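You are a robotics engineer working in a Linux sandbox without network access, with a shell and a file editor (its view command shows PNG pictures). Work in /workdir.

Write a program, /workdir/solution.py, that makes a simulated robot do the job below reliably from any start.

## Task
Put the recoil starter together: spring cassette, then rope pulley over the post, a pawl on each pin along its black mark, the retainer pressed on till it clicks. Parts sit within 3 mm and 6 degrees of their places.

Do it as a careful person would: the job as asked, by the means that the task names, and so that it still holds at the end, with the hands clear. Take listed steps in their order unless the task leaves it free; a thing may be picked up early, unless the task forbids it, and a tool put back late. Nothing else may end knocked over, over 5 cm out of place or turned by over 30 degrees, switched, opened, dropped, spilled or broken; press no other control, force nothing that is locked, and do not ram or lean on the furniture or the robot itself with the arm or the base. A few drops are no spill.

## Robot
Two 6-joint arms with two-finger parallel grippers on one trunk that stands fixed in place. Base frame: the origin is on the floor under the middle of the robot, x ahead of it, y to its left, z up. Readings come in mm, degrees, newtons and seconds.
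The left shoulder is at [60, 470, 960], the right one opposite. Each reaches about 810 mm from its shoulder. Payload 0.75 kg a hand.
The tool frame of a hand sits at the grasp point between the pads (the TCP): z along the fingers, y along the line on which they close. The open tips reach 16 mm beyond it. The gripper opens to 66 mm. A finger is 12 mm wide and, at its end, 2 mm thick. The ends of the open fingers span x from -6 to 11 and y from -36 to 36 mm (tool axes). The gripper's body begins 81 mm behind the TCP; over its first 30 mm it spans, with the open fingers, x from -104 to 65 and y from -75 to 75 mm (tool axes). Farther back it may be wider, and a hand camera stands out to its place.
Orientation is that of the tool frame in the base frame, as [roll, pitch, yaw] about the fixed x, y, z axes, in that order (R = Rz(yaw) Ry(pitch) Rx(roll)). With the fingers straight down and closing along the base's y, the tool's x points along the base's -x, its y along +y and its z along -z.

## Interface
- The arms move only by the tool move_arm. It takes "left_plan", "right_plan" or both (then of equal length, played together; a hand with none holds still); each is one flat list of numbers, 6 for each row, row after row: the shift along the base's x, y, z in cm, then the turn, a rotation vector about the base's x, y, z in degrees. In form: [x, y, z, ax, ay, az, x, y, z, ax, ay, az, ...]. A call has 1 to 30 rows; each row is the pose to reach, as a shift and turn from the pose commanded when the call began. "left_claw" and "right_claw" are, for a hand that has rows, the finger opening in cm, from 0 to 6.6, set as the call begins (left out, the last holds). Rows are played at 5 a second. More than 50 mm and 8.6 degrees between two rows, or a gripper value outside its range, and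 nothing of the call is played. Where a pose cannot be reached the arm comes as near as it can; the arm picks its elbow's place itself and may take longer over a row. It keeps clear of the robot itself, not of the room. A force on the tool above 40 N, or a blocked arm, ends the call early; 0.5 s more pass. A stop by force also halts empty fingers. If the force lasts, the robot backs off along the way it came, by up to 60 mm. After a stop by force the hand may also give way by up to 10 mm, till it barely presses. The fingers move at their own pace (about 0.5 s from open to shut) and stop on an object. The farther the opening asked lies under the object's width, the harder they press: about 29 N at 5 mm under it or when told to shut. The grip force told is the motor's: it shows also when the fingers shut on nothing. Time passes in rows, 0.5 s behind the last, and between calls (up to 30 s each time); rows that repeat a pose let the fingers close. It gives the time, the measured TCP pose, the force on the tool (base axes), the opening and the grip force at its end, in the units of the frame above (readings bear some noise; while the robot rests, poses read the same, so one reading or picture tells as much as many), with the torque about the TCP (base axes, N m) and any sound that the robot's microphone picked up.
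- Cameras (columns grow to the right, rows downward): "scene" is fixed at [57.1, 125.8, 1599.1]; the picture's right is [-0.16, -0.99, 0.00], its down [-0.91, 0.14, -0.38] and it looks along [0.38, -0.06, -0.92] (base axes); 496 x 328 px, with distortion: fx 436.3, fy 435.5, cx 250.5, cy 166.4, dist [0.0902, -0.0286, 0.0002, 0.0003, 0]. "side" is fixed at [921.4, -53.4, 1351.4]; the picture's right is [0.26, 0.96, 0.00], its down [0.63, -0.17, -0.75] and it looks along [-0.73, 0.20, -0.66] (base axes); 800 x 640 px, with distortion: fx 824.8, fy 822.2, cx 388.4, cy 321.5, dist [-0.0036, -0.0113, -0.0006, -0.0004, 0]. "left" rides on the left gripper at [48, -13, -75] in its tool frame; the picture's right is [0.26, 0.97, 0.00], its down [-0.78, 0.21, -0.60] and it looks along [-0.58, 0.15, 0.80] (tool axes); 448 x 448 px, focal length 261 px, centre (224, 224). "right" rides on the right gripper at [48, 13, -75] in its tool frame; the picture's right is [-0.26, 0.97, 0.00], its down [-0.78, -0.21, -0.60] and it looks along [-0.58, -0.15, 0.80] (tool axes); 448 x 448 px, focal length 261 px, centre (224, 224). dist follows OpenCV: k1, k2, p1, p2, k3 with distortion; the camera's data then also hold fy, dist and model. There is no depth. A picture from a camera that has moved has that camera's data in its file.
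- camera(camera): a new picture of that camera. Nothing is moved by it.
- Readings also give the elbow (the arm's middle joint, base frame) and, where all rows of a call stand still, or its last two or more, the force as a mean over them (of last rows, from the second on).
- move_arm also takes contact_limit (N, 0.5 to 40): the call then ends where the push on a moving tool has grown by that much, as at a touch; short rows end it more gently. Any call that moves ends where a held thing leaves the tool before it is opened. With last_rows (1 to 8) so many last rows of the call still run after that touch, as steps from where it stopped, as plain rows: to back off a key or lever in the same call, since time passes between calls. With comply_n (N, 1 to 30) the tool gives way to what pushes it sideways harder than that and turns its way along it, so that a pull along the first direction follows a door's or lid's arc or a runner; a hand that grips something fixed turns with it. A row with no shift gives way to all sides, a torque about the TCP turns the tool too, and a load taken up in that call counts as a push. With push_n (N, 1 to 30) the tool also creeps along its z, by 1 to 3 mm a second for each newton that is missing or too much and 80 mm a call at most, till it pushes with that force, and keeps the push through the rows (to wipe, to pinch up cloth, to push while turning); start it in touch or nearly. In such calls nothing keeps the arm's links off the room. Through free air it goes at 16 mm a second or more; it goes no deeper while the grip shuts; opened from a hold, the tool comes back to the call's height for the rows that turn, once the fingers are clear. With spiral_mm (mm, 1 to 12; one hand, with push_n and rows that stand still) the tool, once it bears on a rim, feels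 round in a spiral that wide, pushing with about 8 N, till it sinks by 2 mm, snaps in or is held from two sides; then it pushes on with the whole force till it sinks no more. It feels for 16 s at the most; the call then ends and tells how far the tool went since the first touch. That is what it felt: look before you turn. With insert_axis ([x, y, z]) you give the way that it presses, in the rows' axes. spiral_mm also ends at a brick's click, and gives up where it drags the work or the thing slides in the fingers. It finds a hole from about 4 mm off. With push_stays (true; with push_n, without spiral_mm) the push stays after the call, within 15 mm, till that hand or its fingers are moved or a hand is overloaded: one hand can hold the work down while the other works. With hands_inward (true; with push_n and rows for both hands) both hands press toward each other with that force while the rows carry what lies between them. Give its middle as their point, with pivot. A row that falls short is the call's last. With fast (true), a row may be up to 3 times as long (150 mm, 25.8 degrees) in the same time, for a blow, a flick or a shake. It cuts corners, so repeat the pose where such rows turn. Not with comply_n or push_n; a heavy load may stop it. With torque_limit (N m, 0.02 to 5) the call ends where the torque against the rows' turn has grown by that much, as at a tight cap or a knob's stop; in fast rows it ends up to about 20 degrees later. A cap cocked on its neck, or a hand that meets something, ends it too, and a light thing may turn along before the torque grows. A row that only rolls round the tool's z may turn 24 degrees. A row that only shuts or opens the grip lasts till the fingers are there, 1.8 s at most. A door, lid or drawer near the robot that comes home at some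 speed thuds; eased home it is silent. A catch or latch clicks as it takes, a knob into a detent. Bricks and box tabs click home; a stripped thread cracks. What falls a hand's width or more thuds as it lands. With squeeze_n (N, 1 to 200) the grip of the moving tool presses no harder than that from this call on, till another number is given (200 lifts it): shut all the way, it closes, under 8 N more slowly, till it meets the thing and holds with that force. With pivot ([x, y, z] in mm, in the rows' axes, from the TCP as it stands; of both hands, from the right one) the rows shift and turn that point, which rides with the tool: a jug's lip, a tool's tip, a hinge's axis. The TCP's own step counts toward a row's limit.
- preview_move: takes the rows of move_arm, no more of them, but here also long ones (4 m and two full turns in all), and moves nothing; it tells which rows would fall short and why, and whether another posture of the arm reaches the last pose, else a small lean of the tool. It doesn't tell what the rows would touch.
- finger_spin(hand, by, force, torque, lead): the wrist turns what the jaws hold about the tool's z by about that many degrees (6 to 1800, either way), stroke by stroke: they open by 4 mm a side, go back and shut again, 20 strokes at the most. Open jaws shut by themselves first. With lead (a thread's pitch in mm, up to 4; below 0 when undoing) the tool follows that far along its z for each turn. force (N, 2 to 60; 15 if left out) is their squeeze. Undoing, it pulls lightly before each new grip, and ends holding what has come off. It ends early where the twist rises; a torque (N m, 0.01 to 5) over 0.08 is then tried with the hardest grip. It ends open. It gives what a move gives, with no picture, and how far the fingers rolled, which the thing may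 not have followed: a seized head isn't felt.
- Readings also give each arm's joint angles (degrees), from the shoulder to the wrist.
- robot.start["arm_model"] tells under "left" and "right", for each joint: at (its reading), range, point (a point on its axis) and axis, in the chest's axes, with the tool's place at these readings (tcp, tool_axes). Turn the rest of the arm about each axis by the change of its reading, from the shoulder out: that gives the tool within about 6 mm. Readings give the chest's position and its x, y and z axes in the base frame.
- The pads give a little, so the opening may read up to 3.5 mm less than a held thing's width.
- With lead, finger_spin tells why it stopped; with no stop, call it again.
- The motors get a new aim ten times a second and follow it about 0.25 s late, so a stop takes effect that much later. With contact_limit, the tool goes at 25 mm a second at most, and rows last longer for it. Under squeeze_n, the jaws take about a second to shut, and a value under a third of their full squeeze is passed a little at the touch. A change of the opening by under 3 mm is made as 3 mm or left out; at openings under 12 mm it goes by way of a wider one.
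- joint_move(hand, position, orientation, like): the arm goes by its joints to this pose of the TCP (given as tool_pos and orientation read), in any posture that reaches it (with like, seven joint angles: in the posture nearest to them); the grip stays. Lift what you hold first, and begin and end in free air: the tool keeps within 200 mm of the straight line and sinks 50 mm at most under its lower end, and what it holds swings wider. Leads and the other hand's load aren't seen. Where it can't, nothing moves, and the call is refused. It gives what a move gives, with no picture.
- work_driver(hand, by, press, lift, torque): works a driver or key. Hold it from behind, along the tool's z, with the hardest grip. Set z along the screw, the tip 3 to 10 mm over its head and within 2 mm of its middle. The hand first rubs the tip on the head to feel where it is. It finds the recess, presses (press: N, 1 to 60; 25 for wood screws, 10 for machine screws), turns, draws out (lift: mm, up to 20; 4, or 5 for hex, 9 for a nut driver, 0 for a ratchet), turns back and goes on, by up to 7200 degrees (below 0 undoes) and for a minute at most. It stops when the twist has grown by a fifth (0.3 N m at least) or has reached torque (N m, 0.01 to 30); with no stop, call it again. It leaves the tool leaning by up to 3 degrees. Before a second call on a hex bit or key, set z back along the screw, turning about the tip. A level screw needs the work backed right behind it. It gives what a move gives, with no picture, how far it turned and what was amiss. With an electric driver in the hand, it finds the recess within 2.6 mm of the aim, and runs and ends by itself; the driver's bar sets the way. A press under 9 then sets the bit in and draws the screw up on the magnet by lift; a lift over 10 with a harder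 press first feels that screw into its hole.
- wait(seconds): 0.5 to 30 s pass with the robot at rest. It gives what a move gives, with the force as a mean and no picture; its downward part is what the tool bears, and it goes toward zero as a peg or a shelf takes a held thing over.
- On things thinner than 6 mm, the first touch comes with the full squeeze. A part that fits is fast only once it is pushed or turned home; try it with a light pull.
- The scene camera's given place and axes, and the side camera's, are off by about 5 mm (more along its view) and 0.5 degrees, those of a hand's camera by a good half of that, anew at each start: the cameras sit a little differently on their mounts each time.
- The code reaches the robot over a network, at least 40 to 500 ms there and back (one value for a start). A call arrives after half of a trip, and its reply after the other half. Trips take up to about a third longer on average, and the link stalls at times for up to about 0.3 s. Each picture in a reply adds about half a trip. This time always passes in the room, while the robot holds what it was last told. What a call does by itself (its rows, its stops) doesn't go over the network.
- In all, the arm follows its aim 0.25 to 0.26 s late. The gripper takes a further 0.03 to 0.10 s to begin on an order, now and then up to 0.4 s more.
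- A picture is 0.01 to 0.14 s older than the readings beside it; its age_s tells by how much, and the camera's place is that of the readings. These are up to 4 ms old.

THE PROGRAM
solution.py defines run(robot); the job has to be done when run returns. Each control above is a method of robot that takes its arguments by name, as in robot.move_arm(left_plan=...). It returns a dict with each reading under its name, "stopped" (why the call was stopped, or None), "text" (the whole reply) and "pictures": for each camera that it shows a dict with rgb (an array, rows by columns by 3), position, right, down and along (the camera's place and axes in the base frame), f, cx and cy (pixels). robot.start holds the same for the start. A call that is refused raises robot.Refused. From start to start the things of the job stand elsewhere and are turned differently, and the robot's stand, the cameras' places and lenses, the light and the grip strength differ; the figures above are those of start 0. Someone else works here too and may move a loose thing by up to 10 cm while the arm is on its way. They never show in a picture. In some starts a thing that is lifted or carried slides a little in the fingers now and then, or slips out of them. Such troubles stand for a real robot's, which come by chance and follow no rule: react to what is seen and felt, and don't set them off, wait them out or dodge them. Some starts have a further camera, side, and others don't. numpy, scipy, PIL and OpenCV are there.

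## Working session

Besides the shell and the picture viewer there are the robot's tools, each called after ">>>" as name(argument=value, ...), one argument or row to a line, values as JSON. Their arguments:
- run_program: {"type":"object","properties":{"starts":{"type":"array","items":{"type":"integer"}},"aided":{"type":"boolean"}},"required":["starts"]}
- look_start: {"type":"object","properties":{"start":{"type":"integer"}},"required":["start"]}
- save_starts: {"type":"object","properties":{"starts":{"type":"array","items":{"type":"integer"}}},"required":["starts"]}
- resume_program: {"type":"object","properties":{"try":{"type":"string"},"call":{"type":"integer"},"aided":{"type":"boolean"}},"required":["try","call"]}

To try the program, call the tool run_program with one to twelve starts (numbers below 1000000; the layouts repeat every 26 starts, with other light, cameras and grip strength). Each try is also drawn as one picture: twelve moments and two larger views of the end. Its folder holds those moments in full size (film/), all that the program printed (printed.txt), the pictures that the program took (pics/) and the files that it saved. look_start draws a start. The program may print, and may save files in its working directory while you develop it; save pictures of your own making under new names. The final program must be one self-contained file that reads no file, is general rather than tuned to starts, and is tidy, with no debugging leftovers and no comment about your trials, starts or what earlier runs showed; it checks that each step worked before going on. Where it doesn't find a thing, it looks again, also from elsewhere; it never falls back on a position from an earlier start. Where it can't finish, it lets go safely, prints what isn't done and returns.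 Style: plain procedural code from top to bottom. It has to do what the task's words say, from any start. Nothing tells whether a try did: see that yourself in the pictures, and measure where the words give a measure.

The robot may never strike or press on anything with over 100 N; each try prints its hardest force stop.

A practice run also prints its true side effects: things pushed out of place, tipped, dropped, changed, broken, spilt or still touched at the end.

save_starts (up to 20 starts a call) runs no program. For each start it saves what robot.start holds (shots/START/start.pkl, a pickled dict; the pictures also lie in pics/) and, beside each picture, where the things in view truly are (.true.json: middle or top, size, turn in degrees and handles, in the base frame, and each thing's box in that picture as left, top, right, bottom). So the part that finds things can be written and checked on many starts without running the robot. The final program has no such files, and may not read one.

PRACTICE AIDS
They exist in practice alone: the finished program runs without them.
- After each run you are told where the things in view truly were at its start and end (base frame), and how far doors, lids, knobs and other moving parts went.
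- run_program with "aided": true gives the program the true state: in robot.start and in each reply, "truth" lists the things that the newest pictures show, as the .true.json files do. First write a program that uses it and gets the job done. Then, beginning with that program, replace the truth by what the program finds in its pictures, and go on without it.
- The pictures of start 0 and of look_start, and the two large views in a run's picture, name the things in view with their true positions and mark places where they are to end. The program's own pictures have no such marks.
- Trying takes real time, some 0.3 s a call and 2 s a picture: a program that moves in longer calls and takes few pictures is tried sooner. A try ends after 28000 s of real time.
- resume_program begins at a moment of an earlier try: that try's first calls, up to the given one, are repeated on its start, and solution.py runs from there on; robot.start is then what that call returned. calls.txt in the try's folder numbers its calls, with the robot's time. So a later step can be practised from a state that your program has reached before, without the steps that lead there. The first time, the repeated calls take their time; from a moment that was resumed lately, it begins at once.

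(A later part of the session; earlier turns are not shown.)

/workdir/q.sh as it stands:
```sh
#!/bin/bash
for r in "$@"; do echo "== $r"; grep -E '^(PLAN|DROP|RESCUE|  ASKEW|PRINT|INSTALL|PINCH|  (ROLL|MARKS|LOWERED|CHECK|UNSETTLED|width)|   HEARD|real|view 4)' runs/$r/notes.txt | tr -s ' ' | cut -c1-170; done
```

```bash
cd /workdir && cat src/g_job.py
```

```text
# ------------------------------------------------------------------ planning

HOVER = 64.0                # things are carried this high, over the housing's post


def new_grip(shut, opening, width, tilt, risk, misfit=np.eye(4)):
    """A way to hold a part: the tool's pose on it before and after the fingers shut and draw
    it straight, the opening to come with, the width held and a price for its being unsure."""
    return SimpleNamespace(pose=misfit @ shut, shut=shut, opening=opening, width=width, tilt=tilt, risk=risk)


def grips(kind, to_seat=True):
    """The grips for a part. To be seated, a pawl is held across its head with its inner flank flat on a pad,
    or the finger would not fit in beside the post. Else a leaning hand may also take it askew: its head rolls
    forward along a pad as the fingers draw it straight. Its round ends give the poorest hold.
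    The pulley must not come between the camera and the housing."""
    height, opening, width = {"cassette": (1.5, 66, 54.4), "pulley": (14.5, 66, 52.0),
                              "pawl": (3.5, 42, 10.5), "retainer": (7.0, 46, 20.5)}[kind]
    ways = [(0, spin, 0, width, 0) for spin in range(0, 360, 15)]
    if kind == "pawl":
        ways = [(-skew / 22, spin + side * PAWL_TAPER, side * skew, width, (skew / 15) ** 2) for spin in (0, 180)
                for side, skew in ([(-1, 0)] if to_seat else product((-1, 1), (0, 22)))]
    if kind == "pawl" and not to_seat:
        ways += [(7.7, spin + off, 0, 25.7, 9 + (off / 9) ** 2) for spin in (90, 270) for off in range(-14, 15, 7)]
    holds, least = [], -20 if kind == "pulley" and to_seat else -40
    for (along, spin, skew, width, risk), tilt in product(ways, range(least, 55, 5)):
        slant = 5 * np.sin(np.radians(tilt))
        tips = (slant, 0, max(height, 1 + abs(slant)) if kind == "pawl" else height + abs(slant))
        shut = pose((along, 0, 0), spin) @ pose(tips, 0, 180 - tilt) @ pose(-FINGERTIP)
        if skew == 0 or abs(tilt) >= 20:
            holds.append(new_grip(shut, opening, width, tilt, risk, pose(yaw=skew) @ pose((abs(skew) / 7.5, 0, 0))))
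    return holds


def tight_grips(kind):
    """The grips for a part that lies askew or hemmed in, with the fingers only a little open.
    A pawl may be rolled a little between the pads, or be held by its ends from far round its side."""
    rolls = [pose((0, 0, 4.5)) @ from_vector((0, 0, 0, roll, 0, 0)) @ pose((0, 0, -4.5)) for roll in (0, 20, -20)]
    holds = []
    for grip, roll, spare in product(grips(kind, False), rolls[:3 if kind == "pawl" else 1], (8, 14)):
        misfit = roll @ grip.pose @ inv(grip.shut)
        if kind != "pawl" or grip.width < PAWL_LENGTH:
            holds.append(new_grip(grip.shut, min(WIDE_OPEN, grip.width + spare + norm(to_vector(misfit)[3:]) / 4),
                                  grip.width, grip.tilt, grip.risk + lean_of(roll) / 10 + 10 / spare, misfit))
    spins = (80, 90, 100, 260, 270, 280) if kind == "pawl" else ()
    for spin, tilt, depth, spare in product(spins, range(-70, 45, 5), (0, 1.2, 2.4, 3.6), (8, 14)):
        shut = pose((7.7, 0, 4.5), spin, 180 - tilt) @ pose((0, 0, depth) - FINGERTIP)
        holds.append(new_grip(shut, 26 + spare, 26.0, tilt, 12 - 2 * depth + 10 / spare))
    return holds


def seat_price(world, arm, frame, grip, solids):
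    """The cost of holding a part at its seat. The camera judges best from straight above,
    and an outstretched arm is unsteady."""
    elbow = joints_for(arm, raised(frame @ grip.pose, 30))[2]
    return (cost(world, arm, frame @ grip.pose, HAND_POINTS, solids) + ((grip.tilt + 26) / 45) ** 2
            + (max(0, 58 - elbow) / 8) ** 2)


def seat_options(world, arm, thing):
    """For each grip that will do, the easiest seat: price, grip, base and place."""
    solids, options, known = cylinders(others(world, thing)), [], {}
    places = [(base, place, base.pose @ place) for base, place in seats(world, thing.kind)]
    sequel = [0] * len(places)
    if thing.kind == "pulley":
        sequel = [min(50, *(seat_price(world, other, frame @ PINS[0], grip, solids)
                            for other in world.arms for grip in grips("pawl")[::2])) for _, _, frame in places]
    for grip in grips(thing.kind):
        prices = []
        for (_, _, frame), extra in zip(places, sequel):
            key = tuple(np.round(frame @ grip.pose, 2).ravel())
            if key not in known:
                known[key] = seat_price(world, arm, frame, grip, solids)
            prices.append(known[key] + 2 * extra)
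        if min(prices) < np.inf:
            options.append((min(prices) - 2 * min(sequel), grip, *places[np.argmin(prices)][:2]))
    return options


def pick_price(world, arm, thing, grip):
    solids = cylinders(others(world, thing))
    return (cost(world, arm, thing.pose @ grip.pose, hand_points(grip.opening), solids) + grip.risk
            + 0.7 * (not arm.calibrated) + 2 * world.failures * world.chance.random())


def plan_rescue(world, thing):
    """Arm and grip for a part that lies askew or on top of something. The fingers have to fit
    in between what is around it, and should come down level with each other."""
    solids, options = cylinders(others(world, thing)), []
    with_bench = np.vstack([solids, (*thing.pose[:2, 3], 200, BENCH_HEIGHT - 2, -np.inf)])
    faces = [thing.pose @ face for face in FACES[:2 if thing.kind == "pawl" else 1]]
    for face, arm, grip in product(faces, world.arms, tight_grips(thing.kind)):
        tool = face @ grip.pose
        price = cost(world, arm, tool, HAND_POINTS, solids)
        if price < np.inf:
            gap = min(clearance(world, tool, hand_points(opening), with_bench)
                      for opening in np.linspace(grip.opening, grip.width + 2, 3))
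            price += grip.risk + max(0, 2.5 - gap) ** 2 + (tool[2, 1] / 0.2) ** 2 + 2 * (not arm.calibrated)
            if gap > -4:
                options.append((price + 2 * world.failures * world.chance.random(), face, arm, grip))
    if not options:
        raise Failure(f"no hand can get at the {thing.kind}")
    _, thing.pose, arm, grip = min(options, key=lambda option: option[0])
    note('RESCUE', _, arm.side, 'tilt', grip.tilt, 'open', grip.opening, grip.width, 'risk', grip.risk, 'z', (thing.pose @ grip.pose)[:3, 2], 'y', (thing.pose @ grip.pose)[:3, 1], 'gap', clearance(world, thing.pose @ grip.pose, hand_points(grip.opening), with_bench))
    return arm, grip, None, None


def free_spots(world, thing):
    """Spots on the bench with room for a part."""
    bench, solids = known_bench(world), np.vstack([cylinders(others(world, thing)), world.clutter])
    return [spot for spot in GRID[::10, ::10].reshape(-1, 2) if depth_in(bench, spot) > RADIUS[thing.kind] - 15
            and (norm(solids[:, :2] - spot, axis=1) - solids[:, 2]).min() > RADIUS[thing.kind] + 28]


def resting_place(world, arm):
    """Where an arm can put back what it holds: where that came from, or near there.
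    If the hand cannot lean back far enough to lay it flat, it has to topple the rest of the way."""
    thing, grasp = arm.grasp.thing, arm.grasp
    points, solids = hand_points(arm.opening + 16, (thing.kind, grasp.pose)), cylinders(others(world, thing))
    rest = min(0, 35 - np.degrees(np.arcsin(grasp.pose[0, 2])))
    attitude = inv(grasp.pose) @ pose(FINGERTIP, 0, rest) @ pose(-FINGERTIP) @ grasp.pose
    home = thing.home[:2, 3]
    frames = [pose((*spot, BENCH_HEIGHT), yaw_of(thing.home) + turn) @ attitude
              for spot in [home] + sorted(free_spots(world, thing), key=lambda spot: norm(spot - home))[:40]
              for turn in range(0, 360, 30)]
    return min(frames, key=lambda frame: cost(world, arm, frame @ inv(grasp.pose), points, solids)
               + norm(frame[:2, 3] - home) / 30 + norm(to_vector(inv(held_pose(arm)) @ frame)) / 60)


def plan_relay(world, thing, endings):
    """The easiest way to set a part down where an arm can take it on to its seat."""
    solids, spots, best = cylinders(others(world, thing)), free_spots(world, thing), (np.inf,)
    for arm, (finisher, options) in product(world.arms, endings):
        picks = sorted(((pick_price(world, arm, thing, grip), grip) for grip in grips(thing.kind, False)),
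                       key=lambda pick: pick[0])[:12]
        options = sorted(options, key=lambda option: option[0])[:12]
        if not options or picks[0][0] + options[0][0] > best[0]:
            continue
        spots.sort(key=lambda spot: max(distance(arm, spot) - 40, distance(finisher, spot), 480)
                   + 0.1 * norm(spot - thing.pose[:2, 3]))
        for spot, yaw in product(spots[:12:2], range(0, 360, 20)):
            frame = pose((*spot, BENCH_HEIGHT), yaw)
            first, grip = min(((price + strain(arm, frame @ grip.shut), grip) for price, grip in picks),
                              key=lambda leg: leg[0])
            second, last = min(((option[0] + strain(finisher, frame @ option[1].pose), option[1])
                                for option in options), key=lambda leg: leg[0])
            price = first / 2 + min(second, 30 + distance(finisher, spot) / 20) + 0.7 * (not finisher.calibrated)
            if price < best[0] and all(clearance(world, frame @ hold.shut, hand_points(hold.opening), solids) > 10
                                       for hold in (grip, last)):
                best = price, arm, grip, None, frame
    return best


def plan(world, thing):
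    """The next move of a part: arm, grip, base and place; without a base, a stop on the bench."""
    endings = [(arm, seat_options(world, arm, thing)) for arm in world.arms]
    moves = [(price + pick_price(world, arm, thing, grip), arm, grip, base, place)
             for arm, options in endings for price, grip, base, place in options]
    best = min(moves, key=lambda option: option[0], default=(np.inf,))
    easiest = min([option[0] for _, options in endings for option in options], default=np.inf)
    if best[0] > easiest + 6:
        relay = plan_relay(world, thing, endings)
        note(' direct', best[0], 'relay', relay[0], 'easiest', easiest)
        best = relay if relay[0] + 3 < best[0] else best
    if best[0] == np.inf:
        raise Failure(f"no arm can bring the {thing.kind} to its seat")
    note('PLAN', thing.kind, best[0], best[1].side, 'tilt', best[2].tilt, 'w', best[2].width, 'relay' if best[3] is None else 'seat', best[4][:2, 3], joints_for(best[1], thing.pose @ best[2].pose))
    return best[1:]


# ------------------------------------------------------------------ handling a part

def held_pose(arm):
    return tool_of(arm) @ arm.grasp.pose


def holding(arm):
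    return arm.grasp is not None and abs(arm.opening - arm.grasp.grip.width) < 1 + 0.07 * arm.grasp.grip.width


def rise(arm, height=HOVER):
    """Lift the fingertips, or the underside of what they hold, to a height over the bench."""
    tool = tool_of(arm)
    lowest = held_pose(arm)[2, 3] if arm.grasp else carry_points(tool, FINGERTIP)[2] - 2
    if BENCH_HEIGHT + height - lowest > 3:
        move(arm, raised(tool, BENCH_HEIGHT + height - lowest), step=9)


def take(world, arm, thing, grip):
    """Come down on a part, looking on the way, grip it and lift it."""
    thing.measured = False
    set_opening(arm, grip.opening)
    travel(world, arm, raised(thing.pose @ grip.pose, max(35, BENCH_HEIGHT + HOVER - thing.pose[2, 3])))
    flat = lies_flat(thing.pose)
    for height, span in ((22, 18), (0, 5)):
        picture = behind(hand_picture(arm), ("post", world.housing.pose))
        keep('over_' + thing.kind, arm, picture)
        guess = raised(thing.pose, BENCH_HEIGHT - thing.pose[2, 3]) if flat else thing.pose
        found, quality = wide_fit(picture, thing.kind, guess, span, ON_BENCH if flat else 3 * ASKEW,
                                  NEAR_YAWS.get(thing.kind, (0,)))
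        note('  over', quality, to_vector(inv(thing.pose) @ found), found[2, 3] - BENCH_HEIGHT)
        if quality < SEEN:
            raise Failure(f"the {thing.kind} is not where it was")
        thing.pose = level(found) if flat else found
        goal = thing.pose @ grip.pose
        move(arm, raised(goal, height + 14), raised(goal, height + 2), step=8)
    settle(arm, raised(goal, 2))
    height = lower(arm, goal, FINGERTIP, beyond=0 if flat else 0.7)
    if height > 4:
        raise Failure(f"the fingers do not get down beside the {thing.kind}")
    if thing.kind == "retainer" and height < -2.2:
        settle(arm, goal, across=1.5, upright=1.5)
    relax(arm)
    note('  grip at', miss(arm, arm.joints, goal, FINGERTIP))
    in_hand = inv(tool_of(arm)) @ goal @ inv(grip.shut)
    in_hand[1, 3] = inv(grip.shut)[1, 3]
    if thing.kind == "pawl":
        in_hand[:3, :3] = inv(grip.shut)[:3, :3]
    for squeeze in (6 if thing.kind == "pawl" else 200, 200):
        set_opening(arm, 0, squeeze_n=squeeze)
        note('  shut', arm.opening, miss(arm, arm.joints, goal, FINGERTIP))
    arm.grasp = SimpleNamespace(thing=thing, pose=in_hand, prior=in_hand, grip=grip)
    if flat or thing.home is None:
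        thing.home = thing.pose
        world.stands.append(thing.pose[:2, 3])
    note('  width', arm.opening)
    if not holding(arm):
        raise Failure(f"the fingers have missed the {thing.kind}")
    rise(arm)
    picture = hand_picture(arm)
    keep('held_' + thing.kind, arm, picture)
    sight_held(arm, picture)


def sight_held(arm, picture):
    """Measure how the part lies in the fingers. It may have slid along the pads, or turned between them."""
    grasp, tool = arm.grasp, tool_of(arm)
    kind, guess, yaw = grasp.thing.kind, tool @ grasp.prior, bearing(grasp.prior[1, :2]) - 90
    if not holding(arm):
        raise Failure(f"the {kind} has slipped out of the fingers")

    def seek(doubt, slides, drops=(0,), spins=(0,)):
        return best_fit([close_fit(picture, kind, guess, doubt, guess @ pose((*slide * heading(yaw), -drop), spin))
                         for slide, drop, spin in product(slides, drops, spins)])

    found, quality = seek(doubts(2.5, 0.6, 0.7, 1, 1, 12 if kind == "pulley" else 3, yaw=yaw), (0, 2, -2))
    note('  held', quality, to_vector(inv(guess @ pose(yaw=yaw)) @ found @ pose(yaw=yaw)))
    if quality < 0.88:
        slid = seek(doubts(4, 0.6, 3, 1, 6, 12, yaw=yaw), (0, 3, -3, 6, -6), (0, 3, -3, 6),
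                    (0, 15, -15) if kind == "pawl" else (0,))
        note('  loose', slid[1], to_vector(inv(guess @ pose(yaw=yaw)) @ slid[0] @ pose(yaw=yaw)))
        if slid[1] > quality + 0.12:
            found, quality = slid
            grasp.prior = inv(tool) @ found
    if quality < CLEAR[kind] - 0.25:
        keep('heldbad_' + kind, arm, picture)
        raise Failure(f"the {kind} lies badly in the fingers")
    grasp.pose = inv(tool) @ found


def aim(world, arm, base, place):
    """From one picture of both the part and its seat: the tool pose at which it sits."""
    picture, kind = hand_picture(arm), arm.grasp.thing.kind
    keep('aim_' + kind, arm, picture)
    sight_held(arm, picture)
    if kind == "pawl" and abs(yaw_of(arm.grasp.grip.shut @ arm.grasp.pose)) > 9:
        raise Failure("the pawl has turned in the fingers")
    sight_assembly(world, behind(picture, (kind, held_pose(arm))))
    target = base.pose @ place
    if kind != "pawl":
        target = pose(target[:3, 3], yaw_of(held_pose(arm)))
    return target @ inv(arm.grasp.pose)


def release(arm, spread=16.0):
    """Open the fingers by so much and lift them away."""
    thing = arm.grasp.thing
    thing.pose, thing.measured, arm.grasp = level(held_pose(arm)), False, None
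    set_opening(arm, min(WIDE_OPEN, arm.opening + spread))
    keep('open_' + thing.kind, arm, hand_picture(arm))
    rise(arm, max(HOVER, thing.pose[2, 3] - BENCH_HEIGHT + 30))
    set_opening(arm, WIDE_OPEN)


def put_down(world, arm, frame):
    """Set the held part on the bench."""
    goal = frame @ inv(arm.grasp.pose)
    travel(world, arm, raised(goal, HOVER))
    move(arm, raised(goal, 8), step=9)
    lower(arm, goal, arm.grasp.pose[:3, 3], beyond=2)
    relax(arm)
    release(arm)


def roll_to_mark(world, arm, place):
    """The pulley may have turned under the pawl that is held on its pin: roll the hand after it.
    Gives the pawl's height over its seat, as last seen."""
    for tries_left in (2, 1, 0):
        error = miss(arm, arm.joints, aim(world, arm, world.pulley, place), arm.grasp.pose[:3, 3])
        note('  ROLL', -error[5], 'height', -error[2])
        if -error[2] > 3.5 or abs(error[5]) < 2.2 or not tries_left:
            return -error[2]
        send(arm, [arm.command @ pose(yaw=np.clip(error[5], -7, 7) / tool_of(arm)[2, 2])] * 2)


def insert(world, arm, base, place):
    """Line the held part up over its post or pin and let it down; if it catches, try again."""
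    kind, entry = arm.grasp.thing.kind, ENTRY[arm.grasp.thing.kind]
    travel(world, arm, raised(base.pose @ place @ inv(arm.grasp.pose), entry + 21))
    goal = aim(world, arm, base, place)
    move(arm, raised(goal, entry + 13), step=6)
    settle(arm, raised(goal, entry + 13), arm.grasp.pose[:3, 3], across=1.2)
    for along, across in ((0, 0), (0, 0), (0.9, 0), (-0.9, 0), (0, 0.9), (0, -0.9), (1.8, 0), (-1.8, 0)):
        shift = pose(pose(yaw=yaw_of(goal))[:3, :3] @ (along, across, 0))
        for _ in range(4):
            move(arm, raised(shift @ goal, entry + 4), step=3)
            settle(arm, raised(shift @ goal, entry + 4), arm.grasp.pose[:3, 3], across=0.5, upright=1.6)
            goal = aim(world, arm, base, place)
            error = miss(arm, steady_joints(arm), shift @ goal, arm.grasp.pose[:3, 3])
            note('  lined', error)
            if norm(error[:2]) < 1 and norm(error[3:]) < 3:
                break
        height = lower(arm, shift @ goal, arm.grasp.pose[:3, 3], -1.3 if kind == "pawl" else 4, entry)
        note('  LOWERED', kind, height)
        if kind == "pawl" and height < 5:
            height = roll_to_mark(world, arm, place)
        if height < {"pawl": 3.5, "retainer": 5}.get(kind, 2.5):
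            return
        move(arm, raised(tool_of(arm), entry + 4 - height), step=4, free=False)
        goal = aim(world, arm, base, place)
    raise Failure(f"the {kind} does not go on")


def pinched_span(tool):
    """From where to where, across the fingers, a pawl reaches in between the pads of a tool on it."""
    rim = teardrop(PAWL_HEAD, PAWL_TIP, PAWL_LENGTH, count=60)[0]
    x, y, z = (carry_points(inv(tool), [(*point, z) for point in rim for z in (5, 7, 9)]) - FINGERTIP).T
    between = y[(np.abs(x) < 5.4) & (z < 0)]
    return between.min(), between.max()


def plan_pinch(world, pawl):
    """Arm, tool pose on the pulley and opening with which to swing a pawl toward its mark.
    Pads that stand askew to the pawl would twist it against its pin, so that is a last resort."""
    solids, options = cylinders(others(world, pawl)), []
    post = cylinders([SimpleNamespace(kind="post", pose=world.housing.pose)])
    for grip, skew in product(grips("pawl"), (0, 10, -10, 20, -20, 30, -30, 45, -45)):
        ahead = 2.5 + max(grip.pose[0, 2], -5 * grip.pose[0, 2])
        tool = pose((PAWL_LENGTH, 0, 1), skew) @ pose((ahead, 0, 0), PAWL_TAPER) @ grip.pose
        low, high = pinched_span(tool)
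        tool = tool @ pose((0, (low + high) / 2, 0))
        for arm, most in product(world.arms, (30, 18, 9)):
            swing = np.clip(off_mark(pawl), -most, most)
            opening = high - low + 2 * (PAWL_LENGTH * abs(np.sin(np.radians(swing))) + 2.5)
            place = pin_of(pawl) @ pose(yaw=off_mark(pawl) - swing) @ tool
            price = seat_price(world, arm, world.pulley.pose @ place @ inv(grip.pose), grip, solids)
            if price < np.inf:
                gap = clearance(world, world.pulley.pose @ place, hand_points(opening), post)
                price += (4 / gap if gap > 1 else np.inf) + (skew / 7) ** 2 + 2 * arm.parked - abs(swing) / 4
                options.append((price, arm, place, opening))
    best = min(options, key=lambda option: option[0], default=(np.inf,))
    if best[0] == np.inf:
        raise Failure("no arm can get at the pawl's tip")
    note('PINCH', best[0], best[1].side, best[3], 'yaw', yaw_of(inv(pin_of(pawl)) @ best[2]), joints_for(best[1], world.pulley.pose @ best[2]))
    return best[1:]


def turn_to_mark(world, pawl):
    """Swing a pawl round its pin: the fingers close gently on its tip, over the mark's."""
    arm, place, opening = plan_pinch(world, pawl)
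    use(world, arm)
    travel(world, arm, raised(world.pulley.pose @ place, 26))
    for height, across in ((16, 1.2), (8, 0.6), (0, 0.5)):
        picture = hand_picture(arm)
        keep('pinch_pawl', arm, picture)
        sight_assembly(world, picture)
        set_opening(arm, opening)
        goal = raised(world.pulley.pose @ place, height)
        move(arm, goal, step=4)
        settle(arm, goal, across=across, upright=1.5)
    note('  pinch at', to_vector(inv(goal) @ tool_of(arm)))
    set_opening(arm, 0, squeeze_n=6)
    note('  pinched', arm.opening)
    set_opening(arm, opening)
    rise(arm)
    set_opening(arm, WIDE_OPEN)


def inspect_pawls(world):
    """See both pawls on their pins, and give the one that lies farther off its mark."""
    spot, pawls = world.housing.pose[:2, 3], seated(world, "pawl")
    arm = min(world.arms, key=lambda arm: distance(arm, spot) + 150 * arm.parked)
    use(world, arm)
    for turn in (0, 50, -50, 0):
        picture = look_at(world, arm, spot, turn, 20, 85)
        keep('inspect_pawl', arm, picture)
        seen = sight_assembly(world, picture)
        note('  MARKS', len(seen), np.array([off_mark(pawl) for pawl in pawls]))
        if len(seen) == 2:
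            return max(pawls, key=lambda pawl: abs(off_mark(pawl)))
        for pawl in pawls:
            if all(pawl is not other for other in seen):
                picture = behind(picture, ("post", world.housing.pose))
                found = sight_pawl(picture, world.pulley.pose @ pin_of(pawl), 2.4, range(-120, 121, 8))
                if found is not None:
                    pawl.place = inv(world.pulley.pose) @ found
        place_housing(world, world.housing.pose)
    for pawl in pawls:
        if all(pawl is not other for other in seen):
            pawl.base, pawl.measured = None, False
    raise Failure("a pawl is not on its pin")


def align_pawls(world):
    for count in range(12):
        pawl = inspect_pawls(world)
        if abs(off_mark(pawl)) < 2.3 + 0.2 * count:
            return
        turn_to_mark(world, pawl)
    raise Failure("a pawl does not come to lie along its mark")


def press_home(arm):
    """Press the held retainer straight down, harder and harder, until it clicks.
    Each joint is led by as much as it gives under that push."""
    start = backward(arm.side, arm.command)
    lead = -effects(arm, arm.joints, arm.grasp.pose[:3, 3])[2] * GIVE
    commands = [forward(arm.side, start + lead * push) for push in range(0, 70, 5)]
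    for count in range(1, len(commands)):
        if arm.clicked or arm.reply[arm.side + "_force"][2] > 32:
            break
        send(arm, [commands[count]] * 2)
        note('  push', count, carry_points(held_pose(arm), (0, 0, 0)), arm.reply[arm.side + '_force'], arm.clicked)
    send(arm, commands[count - 1::-1])
    if not arm.clicked:
        raise Failure("the retainer does not click")


def check_seat(world, arm, thing, base, place):
    """Look at a part that has been let go."""
    picture = hand_picture(arm)
    keep('after_' + thing.kind, arm, picture)
    sight_assembly(world, behind(picture, (thing.kind, thing.pose)))
    if not sight_seated(world, picture, thing, base, place):
        raise Failure(f"the {thing.kind} is not to be seen at its place")


# ------------------------------------------------------------------ the job

def recover(world, arm):
    """After a mishap, put back what a hand still holds and lift the hand clear."""
    for thing in world.things[1:]:
        thing.measured = False
    if arm.parked:
        return
    set_opening(arm, 0 if holding(arm) else min(WIDE_OPEN, arm.opening + 16))
    if holding(arm) and arm.grasp.thing.base is None:
        rise(arm)
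        if not world.housing.measured:
            survey(world)
        put_down(world, arm, resting_place(world, arm))
    elif holding(arm):
        release(arm)
    elif arm.grasp:
        arm.grasp.thing.pose = pose((*held_pose(arm)[:2, 3], BENCH_HEIGHT))
    arm.grasp = None
    rise(arm)


def let_go(arm):
    """Set down what a hand holds right where it is."""
    if holding(arm):
        frame = held_pose(arm)
        lower(arm, raised(tool_of(arm), BENCH_HEIGHT - frame[2, 3]), arm.grasp.pose[:3, 3], beyond=2)
        release(arm)
    arm.grasp = None
    rise(arm)


def install(world, kind):
    """Bring a part of this kind to its seat, if need be with stops on the bench."""
    if not world.housing.measured:
        find_housing(world)
    for _ in range(8):
        thing = find(world, kind)
        if thing.base is not None:
            return
        arm, grip, base, place = (plan if lies_flat(thing.pose) else plan_rescue)(world, thing)
        if not arm.calibrated:
            calibrate(world, arm)
            continue
        if kind == "retainer" and base is not None:
            align_pawls(world)
        use(world, arm)
        take(world, arm, thing, grip)
        if base is not None:
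            break
        put_down(world, arm, resting_place(world, arm) if place is None else place)
    else:
        raise Failure(f"the {kind} cannot be brought within reach")
    arm.clicked = False
    insert(world, arm, base, place)
    if kind == "retainer":
        press_home(arm)
        thing.base, thing.place = base, place
    if kind != "pawl":
        relax(arm)
    release(arm, 3.3 if kind == "pawl" else 16)
    check_seat(world, arm, thing, base, place)


def to_do(world):
    return [thing.kind for thing in sorted(world.things[1:], key=lambda thing: SEAT[thing.kind]) if thing.base is None]


def run(robot):
    world = new_world(robot)
    for _ in range(40):
        if not to_do(world) or world.failures == 6:
            break
        if attempt(install, world, to_do(world)[0]):
            world.failures = 0
        else:
            world.failures += 1
            for arm in world.arms:
                if not attempt(recover, world, arm):
                    attempt(let_go, arm)
    for arm in world.arms:
        attempt(park, world, arm)
    print("Not done: " + ", ".join(to_do(world)) if to_do(world) else "The starter is assembled.")
```

```bash
cd /workdir && ./q.sh 057_start189 056_start185 056_start188 056_start190
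```

```text
== 057_start189
INSTALL retainer call 387
 ASKEW 0.74 [507.46 -24.1 754.01] lean 44.01 r 7.73
RESCUE 2.55 right tilt -20 open 34.5 20.5 risk 0.71 z [ 0.3 0.28 -0.91] y [-0.73 0.68 -0.03] gap 9.35
 width 20.8
PLAN retainer 4.04 right tilt 20 w 20.5 seat [0. 0.] [44.05 44.83 90.97 2.55 22.15 -0.23]
 MARKS 2 [ 1.91 -17.43]
PINCH -1.59 right 22.38 yaw -0.0 [48.56 57.32 57.1 -5.74 44.48 21.71]
 MARKS 2 [2.58 3.8 ]
PINCH 1.76 right 13.52 yaw -0.0 [48.67 57.51 56.75 -6.25 44.79 23.17]
 MARKS 2 [ 1.46 -2.41]
 width 20.1
 LOWERED retainer 1.8
 HEARD 500 733.0 ['heard: snap']
 CHECK retainer 0.68 [ 0.02 -0.18 0.25 -0.24 -0.09 0. ]
PRINT The starter is assembled.
real 623.69 cpu 7.86
== 056_start185
INSTALL cassette call 0
view 4 [ 0. -0.16 -0.13 3.33 -0.91 -2.24] [ 310.11 -105.94 700.35] -177.29 misfit 1.38 base [0. 0. 1.65] -0.0
view 4 [ 0. -0.14 -0.07 -1.8 0.68 -4.2 ] [ 305.76 -115.26 695.56] -177.7 misfit 0.97 base [4.35 9.32 6.44] 0.41
PLAN cassette 4.24 left tilt 20 w 54.4 seat [0. 0.] [-46.84 52.92 76.01 2.75 30.61 2.04]
 UNSETTLED [-0.61 0.74 -2.77 -0.06 0.38 0.45]
 HEARD 49 114.9 ['stopped in row 1 (left hand): the force on the tool passed its limit at 40 N (the readings are from after the stop); the commanded pose is now the measu
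PRINT Trouble: the left arm was stopped: stopped in row 1 (left hand): the force on the tool passed its limit at 40 N (the readings are from after the stop); the commande
INSTALL cassette call 52
PLAN cassette 4.61 left tilt 25 w 54.4 seat [0. 0.] [-46.92 51.14 81.57 3.47 21.83 1.28]
 UNSETTLED [-1.5 1.45 -3.71 0.67 0.14 -0.24]
 HEARD 71 144.8 ['stopped in row 1 (left hand): the force on the tool passed its limit at 40 N (the readings are from after the stop); the commanded pose is now the measu
PRINT Trouble: the left arm was stopped: stopped in row 1 (left hand): the force on the tool passed its limit at 40 N (the readings are from after the stop); the commande
INSTALL cassette call 74
PLAN cassette 4.48 left tilt 20 w 54.4 seat [0. 0.] [-44.81 53.28 75.19 -7.98 32.12 27.15]
 HEARD 90 174.9 ['stopped in row 1 (left hand): the force on the tool passed its limit at 42 N (the readings are from after the stop); the commanded pose is now the measu
PRINT Trouble: the left arm was stopped: stopped in row 1 (left hand): the force on the tool passed its limit at 42 N (the readings are from after the stop); the commande
INSTALL cassette call 93
PLAN cassette 5.27 left tilt 20 w 54.4 seat [0. 0.] [-52.01 57.03 67.07 23.86 44.86 -61.5 ]
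 width 55.0
 HEARD 107 207.4 ['stopped in row 9 (left hand): the held thing left the tool; the commanded pose is now the measured one']
PRINT Trouble: the left arm was stopped: stopped in row 9 (left hand): the held thing left the tool; the commanded pose is now the measured one.
INSTALL cassette call 110
PLAN cassette 5.37 left tilt 25 w 54.4 seat [0. 0.] [-46.98 51.91 79.91 3.47 22.73 1.24]
 UNSETTLED [-1.32 0.41 -3.18 0.45 -0.2 0.08]
 HEARD 128 237.6 ['stopped in row 1 (left hand): the force on the tool passed its limit at 40 N (the readings are from after the stop); the commanded pose is now the meas
PRINT Trouble: the left arm was stopped: stopped in row 1 (left hand): the force on the tool passed its limit at 40 N (the readings are from after the stop); the commande
INSTALL cassette call 131
PLAN cassette 5.22 left tilt 20 w 54.4 seat [0. 0.] [-46.94 53.74 74.22 2.78 31.58 1.93]
 width 53.1
 LOWERED cassette 0.58
 CHECK cassette 0.86 [ 0.1 -0.39 0.32 0.07 0.02 0.01]
INSTALL pulley call 181
PLAN pulley 1.35 right tilt -10 w 52.0 seat [0. 0.] [65.42 61.72 52.23 5.93 72.3 60.28]
 width 53.1
 LOWERED pulley 1.21
 CHECK pulley 0.92 [ 0.83 -0.22 0.6 -0.38 -0.12 -0.22]
INSTALL pawl call 227
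PLAN pawl 3.72 right tilt 15 w 10.5 seat [-17. 0.] [60.52 67.14 44.36 -4.53 54.74 6.59]
 width 10.8
 LOWERED pawl 9.0
 LOWERED pawl 0.95
 ROLL 5.44 height 0.92
 ROLL 0.64 height 0.87
 CHECK pawl 0.93 [ 0.02 -0.98 -0.63 -1.15 0.47 -2.04]
INSTALL pawl call 278
PLAN pawl 0.75 left tilt 0 w 10.5 relay [320. 20.] [-45. 48.97 82.19 1.8 48.36 37.15]
 width 10.6
PLAN pawl 0.73 right tilt 0 w 10.5 seat [17. 0.] [61.52 60.13 57.65 -3.33 63.43 34.58]
 width 10.8
 LOWERED pawl 1.9
 ROLL -1.46 height 1.37
 CHECK pawl 0.95 [-0.83 0.12 -0.74 -0.42 0.43 -1.62]
INSTALL retainer call 356
PLAN retainer 0.35 right tilt 0 w 20.5 seat [0. 0.] [33.27 42.51 94.44 -3.33 44.25 5.51]
 MARKS 2 [-1.68 6.71]
PINCH -0.69 right 15.67 yaw 180.0 [53.62 42.46 86.03 -3.51 57.71 0.55]
 MARKS 2 [-3.63 -0.5 ]
PINCH 1.41 right 13.64 yaw -0.0 [ 57.68 34.53 101.92 -3.33 44.75 0.48]
 MARKS 2 [-4.06 -1.36]
PINCH 1.25 right 13.92 yaw -0.0 [ 57.71 34.63 101.72 -3.33 44.86 1.12]
 MARKS 2 [-2.76 -0.91]
 width 20.9
 LOWERED retainer 1.39
 HEARD 449 751.3 ['heard: snap']
 CHECK retainer 0.78 [ 0.57 0.23 -0.54 0.66 0.57 0. ]
PRINT The starter is assembled.
real 597.43 cpu 31.25
== 056_start188
INSTALL cassette call 0
view 4 [-0. -0.03 -0.01 -0.64 -0.47 -0.56] [385.91 -93.75 700.4 ] -104.68 misfit 0.95 base [0. 0. 1.6] 0.0
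view 4 [-0. 0.23 -0.1 2.33 0.28 -1.43] [389.21 -85.45 698.5 ] -103.34 misfit 0.7 base [-3.3 -8.3 3.5] -1.34
PLAN cassette 5.42 left tilt 25 w 54.4 seat [0. 0.] [-45.28 48.06 87.56 28.27 25.53 -55.76]
 width 52.3
 LOWERED cassette 0.61
 CHECK cassette 0.87 [-0.01 -0.42 0.39 -0.01 0. 0. ]
INSTALL pulley call 75
PLAN pulley 4.79 right tilt 20 w 52.0 seat [0. 0.] [59.9 65.83 44.99 3.97 49.89 -8.58]
 width 51.2
 LOWERED pulley 0.43
 CHECK pulley 0.89 [-0.34 0.74 0.56 0.36 -0.16 0.06]
INSTALL pawl call 129
PLAN pawl 2.44 right tilt -5 w 10.5 seat [-17. 0.] [ 38.08 51.2 76.38 -1.4 57.64 -18.25]
 width 10.7
 LOWERED pawl 1.13
 ROLL -0.89 height 0.84
 CHECK pawl 0.66 [-0.58 -0.03 -1.15 0.58 0.71 4.24]
PRINT Trouble: the pawl is not to be seen at its place.
INSTALL pawl call 165
 CHECK pawl 0.36 [ -0.77 -4.01 0.12 -0.24 -0.3 -161.56]
 CHECK pawl 0.94 [-0.05 -0.82 0.68 -0.98 -0.12 0.42]
INSTALL pawl call 167
PLAN pawl 6.81 left tilt -30 w 10.5 relay [380. 20.] [-42.13 64.05 55.61 23.4 36.51 132.55]
 width 10.7
PLAN pawl 1.9 right tilt 10 w 10.5 seat [17. 0.] [58.46 60.63 56.87 -5.39 54.42 33. ]
 width 10.7
 LOWERED pawl 0.83
 ROLL 1.21 height 0.68
 CHECK pawl 0.97 [ 0.3 -0.85 -0.53 -0.56 -0.08 -4.7 ]
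INSTALL retainer call 240
PLAN retainer 7.09 right tilt -25 w 20.5 seat [0. 0.] [ 41.63 66.23 47.88 -15.08 44.86 -143.63]
 MARKS 2 [-5.71 -7.94]
PINCH -0.19 right 16.48 yaw -0.0 [ 46.78 39.69 91.02 6.58 47.47 -63.68]
 MARKS 2 [-4.69 -2.03]
PINCH -0.06 right 14.34 yaw 180.0 [ 51.78 51.05 68.03 -3.83 64.47 -50.85]
 MARKS 2 [-1.62 -2.44]
 UNSETTLED [ -4.54 -5.35 -19.24 -1.53 1.4 -0.09]
PRINT Trouble: the right hand does not get to its goal.
INSTALL retainer call 300
PLAN retainer 5.26 right tilt 25 w 20.5 relay [380. 20.] [ 41.37 67.58 44.5 -14.42 46.75 35.29]
 width 21.0
PLAN retainer 1.63 right tilt 10 w 20.5 seat [0. 0.] [59.11 61.24 54.62 -7.63 57.71 48.72]
 MARKS 2 [-1.46 -2.49]
PINCH 1.04 right 12.88 yaw -0.0 [ 46.94 39.53 91.35 6.45 47.09 -60.98]
 MARKS 2 [-1.35 -2.79]
PINCH 1.04 right 13.08 yaw -0.0 [ 47.03 39.52 91.37 6.39 47.01 -59.98]
 MARKS 2 [-2.14 2.15]
 width 20.6
 LOWERED retainer 1.13
 HEARD 413 684.5 ['heard: snap']
 CHECK retainer 0.71 [ 0.89 0.09 -0.95 0.46 -0.01 -0. ]
PRINT The starter is assembled.
real 559.72 cpu 27.61
== 056_start190
INSTALL cassette call 0
view 4 [ 0. -0.01 0.31 -1.29 -1.46 -1.07] [412.61 68.29 699.19] -45.53 misfit 0.87 base [0. 0. 2.81] -0.0
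PLAN cassette 0.34 left tilt 0 w 54.4 seat [0. 0.] [-44.09 33.56 116.05 1.29 31.54 1.98]
 width 52.4
 LOWERED cassette 1.02
 CHECK cassette 0.87 [ 0.21 -0.54 0.54 -0.01 0.01 0. ]
INSTALL pulley call 68
PLAN pulley 1.5 left tilt -10 w 52.0 seat [0. 0.] [-57.13 39.62 98.71 -10.14 48.85 -47.92]
 width 51.3
 HEARD 83 143.2 ['stopped in row 12 (left hand): the held thing left the tool; the commanded pose is now the measured one']
PRINT Trouble: the left arm was stopped: stopped in row 12 (left hand): the held thing left the tool; the commanded pose is now the measured one.
INSTALL pulley call 85
PLAN pulley 2.45 left tilt -15 w 52.0 seat [0. 0.] [-56.53 42.03 94.57 -10.34 56.75 -31.1 ]
 width 53.0
 LOWERED pulley 1.03
 CHECK pulley 0.92 [ 0.05 -0.65 0.62 0.36 -0.27 -0.24]
INSTALL pawl call 129
PLAN pawl 6.83 left tilt 25 w 10.5 seat [17. 0.] [-51.43 66.91 47.01 13.16 44.09 -25.28]
 width 10.5
 LOWERED pawl 0.26
 ROLL -2.75 height 0.22
 ROLL 1.22 height 0.64
 CHECK pawl 0.63 [ 0.07 -0.57 0.42 -0.09 -0.2 88.06]
PRINT Trouble: the pawl is not to be seen at its place.
INSTALL pawl call 164
 CHECK pawl 0.94 [-0.94 -0.51 -0.69 -0.58 0.24 -1.95]
INSTALL pawl call 166
view 4 [ 0. 0.09 -0.01 1.24 -1.48 -0.75] [412.31 74.3 698.84] -44.55 misfit 0.68 base [-1. -7.41 3.64] -0.58
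PLAN pawl 1.56 right tilt 0 w 10.5 relay [360. -40.] [ 49.24 44.03 91.94 -1.24 45.45 -90.24]
 width 10.5
PLAN pawl 1.24 left tilt 10 w 10.5 seat [-17. 0.] [-58.54 60.87 56.16 -1.49 54.41 15.45]
 width 10.5
 LOWERED pawl 1.55
 ROLL 0.96 height 1.48
 CHECK pawl 0.99 [ 0.11 -0.64 -0.28 -0.28 -0.18 -2.74]
INSTALL retainer call 250
PLAN retainer 0.47 left tilt 0 w 20.5 seat [0. 0.] [-61.58 53.46 70.16 1.29 57.54 -30.52]
 MARKS 2 [-4.73 -1.89]
PINCH 0.18 left 14.36 yaw -0.0 [-48.04 44.66 80.76 3.23 50.96 -17.26]
 MARKS 2 [ 0.98 -1.51]
 width 20.7
 LOWERED retainer 1.97
 HEARD 309 468.4 ['heard: snap']
 CHECK retainer 0.8 [-0.17 0.07 0.91 0.19 -0.42 -0. ]
PRINT The starter is assembled.
real 414.94 cpu 20.27
```

```bash
cd /workdir && cat src/b_move.py src/e_plan.py
```

```text
# ------------------------------------------------------------------ moving an arm

def new_arm(robot, side):
    """An arm's state. offsets: true minus read joint angles; sag: commanded minus read;
    base: the shift that makes its measurements agree with the other arm's."""
    arm = SimpleNamespace(robot=robot, side=side, offsets=np.zeros(6), base=np.eye(4), sag=np.zeros(6), rests=1,
                          calibrated=False, parked=False, grasp=None, clicked=False)
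    take_reading(arm, robot.start)
    arm.command = forward(side, arm.joints)
    arm.mount = arm.given_mount = inv(arm.command) @ prepare(robot.start["pictures"][side]).camera
    return arm


def take_reading(arm, reply):
    turn = Rotation.from_euler("xyz", reply[arm.side + "_orientation"], degrees=True)
    arm.joints = backward(arm.side, rigid(turn.as_matrix(), reply[arm.side + "_tool_pos"]))
    arm.opening = reply[arm.side + "_gripper_width"]
    sounds = reply.get("text", "").partition("heard")[2]
    arm.clicked |= "snap" in sounds or "click" in sounds
    arm.reply = reply


def steady_joints(arm):
    """The joint readings without the wrist's tremor round its command."""
    return np.r_[arm.joints[:3], (backward(arm.side, arm.command) - arm.sag)[3:]]


def tool_at(arm, q):
    """Where the tool truly is when the joints read so."""
    return arm.base @ forward(arm.side, q + arm.offsets)


def tool_of(arm):
    return tool_at(arm, arm.joints)


def joints_for(arm, tool):
    """What the joints read when the tool truly has this pose."""
    return backward(arm.side, inv(arm.base) @ tool) - arm.offsets


def send(arm, commands, **options):
    """Play commanded poses, in calls of at most 30 rows."""
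    for first in range(0, len(commands), 30):
        rows, batch = [], commands[first:first + 30]
        for command in batch:
            turn = Rotation.from_matrix(command[:3, :3] @ arm.command[:3, :3].T)
            rows += [*(command[:3, 3] - arm.command[:3, 3]) / 10, *turn.as_rotvec(degrees=True)]
        reply = arm.robot.move_arm(**{arm.side + "_plan": [float(v) for v in rows]}, **options)
        take_reading(arm, reply)
        arm.command = batch[-1]
        if reply["stopped"] or "out of reach" in reply["text"]:
            hold_still(arm)
            raise Failure(f"the {arm.side} arm was stopped: {reply['stopped'] or 'out of reach'}")


def hold_still(arm):
    """A stop leaves the commanded pose unknown: command the arm anew to stay where it is."""
    arm.command = forward(arm.side, np.clip(arm.joints + arm.sag, *FULL_RANGE))
    turn = Rotation.from_matrix(arm.command[:3, :3]).as_euler("xyz", degrees=True)
    take_reading(arm, arm.robot.joint_move(hand=arm.side, position=arm.command[:3, 3].tolist(),
                                           orientation=turn.tolist(), like=arm.reply[arm.side + "_joint angles"]))


def follow(arm, path, free=True):
    """Run through joint angles, leading each joint by its friction and its sag.
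    In free air, the sag is learnt anew from where the joints come to rest."""
    start = last = arm.joints
    way, commands = np.zeros(6), [arm.command]
    for q in path:
        moving = np.abs(q - last) > 0.04
        way, last = np.where(moving, np.sign(q - last), way), np.where(moving, q, last)
        command = forward(arm.side, np.clip(q + arm.sag + way * FRICTION, *FULL_RANGE))
        change = to_vector(inv(commands[-1]) @ command)
        rows = int(max(norm(change[:3]) / 45, norm(change[3:]) / 8)) + 1
        commands += [commands[-1] @ from_vector(change * (k + 1) / rows) for k in range(rows)]
    send(arm, commands[1:])
    note.moves.append((arm.side, start, path, way, backward(arm.side, arm.command), arm.joints, free))
    if free:
        if norm((tool_of(arm) - tool_at(arm, path[-1]))[:3, 3]) > 35:
            hold_still(arm)
            raise Failure(f"the {arm.side} arm has fallen short")
        arm.rests = 1 if np.abs(last - start).max() > 4 else min(arm.rests + 1, 4)
        trust = np.r_[(way[:3] != 0) * max(0.7, 1 / arm.rests), [1 / arm.rests] * 3]
        arm.sag += trust * (backward(arm.side, arm.command) - arm.joints - way * FRICTION - arm.sag)
        arm.sag = arm.sag.clip(-MOST_SAG, MOST_SAG)


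def line(side, start, goal, step=30.0):
    """Tool poses from start to goal. The wrist goes straight and the hand turns the way
    that its roll joint allows; the steps are short at both ends."""
    ends = []
    for tool in (start, goal):
        wrist = tool[:3, 3] - HAND * tool[:3, 2]
        angles = Rotation.from_matrix(tool[:3, :3] * [-1, 1, -1]).as_euler("ZYX", degrees=True)
        waist = bearing(wrist - SHOULDER[side])
        ends.append(np.r_[wrist[:2], tool[2, 3], waist + wrap(angles[0] - waist), angles[1:]])
    change = ends[1] - ends[0]
    count = int(1.5 * max(norm(change[:3]), 5 * norm(change[3:])) / step) + 2
    shares = (1 - np.cos(np.pi * np.arange(1, count + 1) / count)) / 2
    states = ends[0] + np.outer(shares, change)
    turns = Rotation.from_euler("ZYX", states[:, 3:], degrees=True).as_matrix() * [-1, 1, -1]
    return [rigid(turn, (*(state[:2] + HAND * turn[:2, 2]), state[2]))
            for state, turn in zip(states, turns)]


def move(arm, *goals, step=30.0, free=True):
    """Go through true tool poses in straight lines."""
    stops = [tool_of(arm), *goals]
    tools = [tool for a, b in zip(stops, stops[1:]) for tool in line(arm.side, a, b, step)]
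    follow(arm, [joints_for(arm, tool) for tool in tools], free)


def set_opening(arm, opening, **options):
    send(arm, [arm.command] * 3, **{arm.side + "_claw": float(opening) / 10}, **options)


def miss(arm, q, goal, point):
    """By how much a point of the tool and the tool's turn miss the goal at these joints."""
    tool = tool_at(arm, q)
    turn = Rotation.from_matrix(goal[:3, :3] @ tool[:3, :3].T).as_rotvec(degrees=True)
    return np.r_[carry_points(goal, point) - carry_points(tool, point), turn]


def effects(arm, q, point):
    """What a degree of each joint does to a point of the tool and to the tool's turn."""
    return -np.array([miss(arm, q + unit, tool_at(arm, q), point) for unit in np.eye(6)]).T


def step_toward(arm, goal, point, across, upright):
    """Joint angles that take a point of the tool to its goal nearby. The three big joints move in
    jerks, so only those are used that are worth moving, given the errors allowed across and upright."""
    q, scale, options = steady_joints(arm), np.array([across, across, upright, 1.2, 1.2, 1.5]), []
    error, effect = miss(arm, q, goal, point) / scale, effects(arm, q, point) / scale[:, None]
    for big in product((False, True), repeat=3):
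        used, change = np.array([*big, True, True, True]), np.zeros(6)
        change[used] = np.linalg.lstsq(effect[:, used], error, rcond=None)[0]
        options.append((norm(error - effect @ change) ** 2 + norm(0.1 * effect[:, :3] * big) ** 2, change))
    return q + min(options, key=lambda option: option[0])[1]


def settle(arm, goal, point=FINGERTIP, across=1.0, upright=2.0):
    """Bring a point of the tool to its goal, within the given errors."""
    for _ in range(8):
        error = miss(arm, steady_joints(arm), goal, point)
        if arm.rests > 2 and norm(error[:2]) < across and abs(error[2]) < upright and norm(error[3:]) < 2.2:
            return
        follow(arm, [step_toward(arm, goal, point, across, upright)])
    note('  UNSETTLED', miss(arm, arm.joints, goal, point))
    if norm(miss(arm, arm.joints, goal, point)[:3]) > 6:
        raise Failure(f"the {arm.side} hand does not get to its goal")


def lower(arm, goal, point, beyond, entry=0.0):
    """Let a point of the tool straight down until it is so far beyond its goal, or is held up.
    The shoulder sinks in jerks, so the other joints are set for the height of entry, where
    the aim has to be exact. Gives the height at which the point is left over the goal."""
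    height = wanted = -miss(arm, arm.joints, goal, point)[2]
    while height > 0.6 - beyond and wanted > height - 7:
        wanted -= np.clip(height + beyond, 1, 3)
        exact = max(entry, height - 5) if height > entry - 1.5 else max(0, height - 1.5)
        q = step_toward(arm, raised(goal, exact), point, 0.5, 1.0)
        q[1] += (wanted + miss(arm, q, goal, point)[2]) / effects(arm, q, point)[2, 1]
        follow(arm, [q], free=False)
        height = -miss(arm, arm.joints, goal, point)[2]
        note('    z', wanted, -miss(arm, arm.joints, goal, point)[:3], arm.reply[arm.side + '_force'], arm.opening)
    return height


def relax(arm):
    """Stop pressing, and stay."""
    tremor = np.clip(arm.joints - steady_joints(arm), -0.3, 0.3)
    send(arm, [forward(arm.side, arm.joints - tremor + arm.sag)] * 2)


# ------------------------------------------------------------------ keeping clear

BEAM_FRONT, BEAM_TOP, TRUNK_FRONT = 192.0, 836.0, 40.0      # the robot's own crossbeam and trunk


def box_points(*spans):
    axes = [np.linspace(low, high, int((high - low) / 18) + 2) for low, high in spans]
    points = np.array(list(product(*axes)))
    return points[((points == points.min(0)) | (points == points.max(0))).sum(1) > 1]


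HAND_POINTS = np.vstack([
    box_points((-32, 27), (-78, 78), (-115, -72)), box_points((-105, -55), (-25, 25), (-140, -86)),
    box_points((36, 64), (-24, 24), (-100, -72)),
    [(*point, z) for point in ring(45, 12)[0] for z in range(-120, -240, -25)]])
FINGER_EDGES = FINGER[[0, 1, 2, 0]] + np.linspace(0, 1, 9)[:, None, None] ** 2 * (FINGER[3:] - FINGER[[0, 1, 2, 0]])
FINGER_POINTS = np.vstack([box_points((-30, 27), (0, 30), (-70, -50)), *FINGER_EDGES,
                           *(FINGER_EDGES[:5, ::2] + FINGER_EDGES[:5, 1::2]) / 2])


def cylinders(things):
    """What the things take up, as rows of x, y, radius, top and bore."""
    return np.array([(*carry_points(thing.pose, (x, y, 0))[:2], radius, thing.pose[2, 3] + top, *(bore or [-np.inf]))
                     for thing in things if thing.pose is not None
                     for x, y, radius, _, top, *bore in BODY[thing.kind]]).reshape(-1, 5)


def others(world, thing):
    return [other for other in world.things if other is not thing]


def hand_points(opening, load=None):
    """Points on the hand, in the tool frame; load is a held thing's kind and pose there."""
    finger = FINGER_POINTS + (0, opening / 2, 0)
    points = [HAND_POINTS, finger, finger * (1, -1, 1)]
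    if load:
        for x, y, radius, bottom, _ in BODY[load[0]]:
            points.append(carry_points(load[1], np.c_[ring(radius, 12)[0] + (x, y), [bottom] * 12]))
    return np.vstack(points)


def clearance(world, tool, points, solids):
    """The least gap between the hand and the solids, the clutter, the bench and the robot's body.
    The clutter is known only roughly, so it is given less room when the job gets stuck."""
    points = carry_points(tool, points)
    gap = min(np.maximum(points[:, 0] - BEAM_FRONT, np.abs(points[:, 2] - BEAM_TOP + 30) - 30).min(),
              points[:, 0].min() - TRUNK_FRONT, points[:len(HAND_POINTS), 2].min() - BENCH_HEIGHT)
    solids = np.vstack([solids, world.clutter - (0, 0, 3 * world.failures, 0, 0)])
    solids = solids[norm(solids[:, :2] - tool[:2, 3], axis=1) < solids[:, 2] + 220]
    if len(solids):
        outward = np.hypot(points[:, :1] - solids[:, 0], points[:, 1:2] - solids[:, 1])
        beside = np.maximum(outward - solids[:, 2], solids[:, 4] - outward)
        gap = min(gap, np.maximum(beside, points[:, 2:] - solids[:, 3]).min())
    return gap


def known_bench(world):
    """The outline of where the bench is known to be: between the things that stand or stood on it."""
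    corners = [thing.pose[:2, 3] for thing in world.things if thing.pose is not None] + world.stands
    return cv2.convexHull(np.array(corners + list(world.clutter[:3, :2]), np.float32))


def depth_in(outline, spot):
    return cv2.pointPolygonTest(outline, (float(spot[0]), float(spot[1])), True)


def strain(arm, tool):
    """How awkward a pose is for the arm; infinite where it cannot be taken."""
    q = joints_for(arm, tool)
    if (q != q.clip(*WORK_RANGE)).any():
        return np.inf
    tilt = 180 - lean_of(tool)
    return (tilt / 20) ** 2 + (q[5] / 120) ** 2 + (q[3] / 40) ** 2 + (
        max(0, 42 - q[2]) / 15 + max(0, q[1] - 62) / 3 + max(0, q[1] - 68) * 8 + max(0, 22 - q[4]) / 4)


def cost(world, arm, tool, points, solids):
    """Strain, plus a price for coming near anything."""
    price = strain(arm, tool)
    if price < np.inf:
        gap = clearance(world, tool, points, solids)
        price += 4 * max(0, 1 - gap / 25) ** 2 if gap > 3 else np.inf
    return price


def within_reach(arm, tool):
    """The pose, drawn toward the shoulder if it lies too far out, and with the wrist bent no more than it can."""
    wrist = tool[:3, 3] - HAND * tool[:3, 2] - carry_points(arm.base, SHOULDER[arm.side])
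    room = np.sqrt(max(WRIST_REACH ** 2 - wrist[2] ** 2, 0))
    q = joints_for(arm, pose((*wrist[:2] * min(0, room / norm(wrist[:2]) - 1), 0)) @ tool)
    q[4] = min(q[4], WORK_RANGE[1, 4])
    return tool_at(arm, q)


def travel(world, arm, goal):
    """Go to a pose by a way that keeps the hand and its load clear of everything, and if it can,
    the load over the bench. Only near its ends may that way come as close to things as these do."""
    start, bench = tool_of(arm), arm.grasp and known_bench(world)
    points = hand_points(arm.opening, arm.grasp and (arm.grasp.thing.kind, arm.grasp.pose))
    solids = cylinders(others(world, arm.grasp and arm.grasp.thing))
    ends = [(end[:3, 3], clearance(world, end, points, solids) - 2) for end in (start, goal)]

    def footing(tool):
        return depth_in(bench, (tool @ arm.grasp.pose)[:, 3]) if arm.grasp else np.inf

    def spare(tool):
        margin = min(22, *(gap + 0.2 * norm(tool[:3, 3] - end) for end, gap in ends))
        inward = footing(tool) - min(0, footing(start), footing(goal))
        return min(clearance(world, tool, points, solids) - margin, (inward + 12) / 15)

    best = -np.inf, None
    for count in range(200):
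        height = max(start[2, 3], goal[2, 3]) + (15 * count if count < 8 else world.chance.uniform(0, 200))
        stops = [raised(tool, height - tool[2, 3]) for tool in (start, goal)]
        if count >= 8:
            shift = pose((*world.chance.normal(0, 70, 2), 0))
            stops = [stops[0], *[shift @ stop for stop in stops if world.chance.random() < 0.7], stops[1]]
        stops = [within_reach(arm, stop) for stop in stops]
        stops = [stop for stop in stops if min(norm(stop - start), norm(stop - goal)) > 1] + [goal]
        tools = [tool for a, b in zip([start] + stops, stops) for tool in line(arm.side, a, b)]
        path = np.array([joints_for(arm, tool) for tool in tools])
        if np.abs(path - path.clip(*FULL_RANGE)).max() < 2:
            best = max(best, (min(map(spare, tools)), stops), key=lambda way: way[0])
        if best[0] >= -count / 25:
            break
    else:
        raise Failure(f"no free way for the {arm.side} arm")
    note('    way', count, best[0], len(best[1]))
    arm.parked = False
    move(arm, *best[1])


def park(world, arm):
    if not arm.parked:
        out = np.sign(SHOULDER[arm.side][1])
        travel(world, arm, pose((380, out * 580, 1080), 0, 180))
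        arm.parked = True
```

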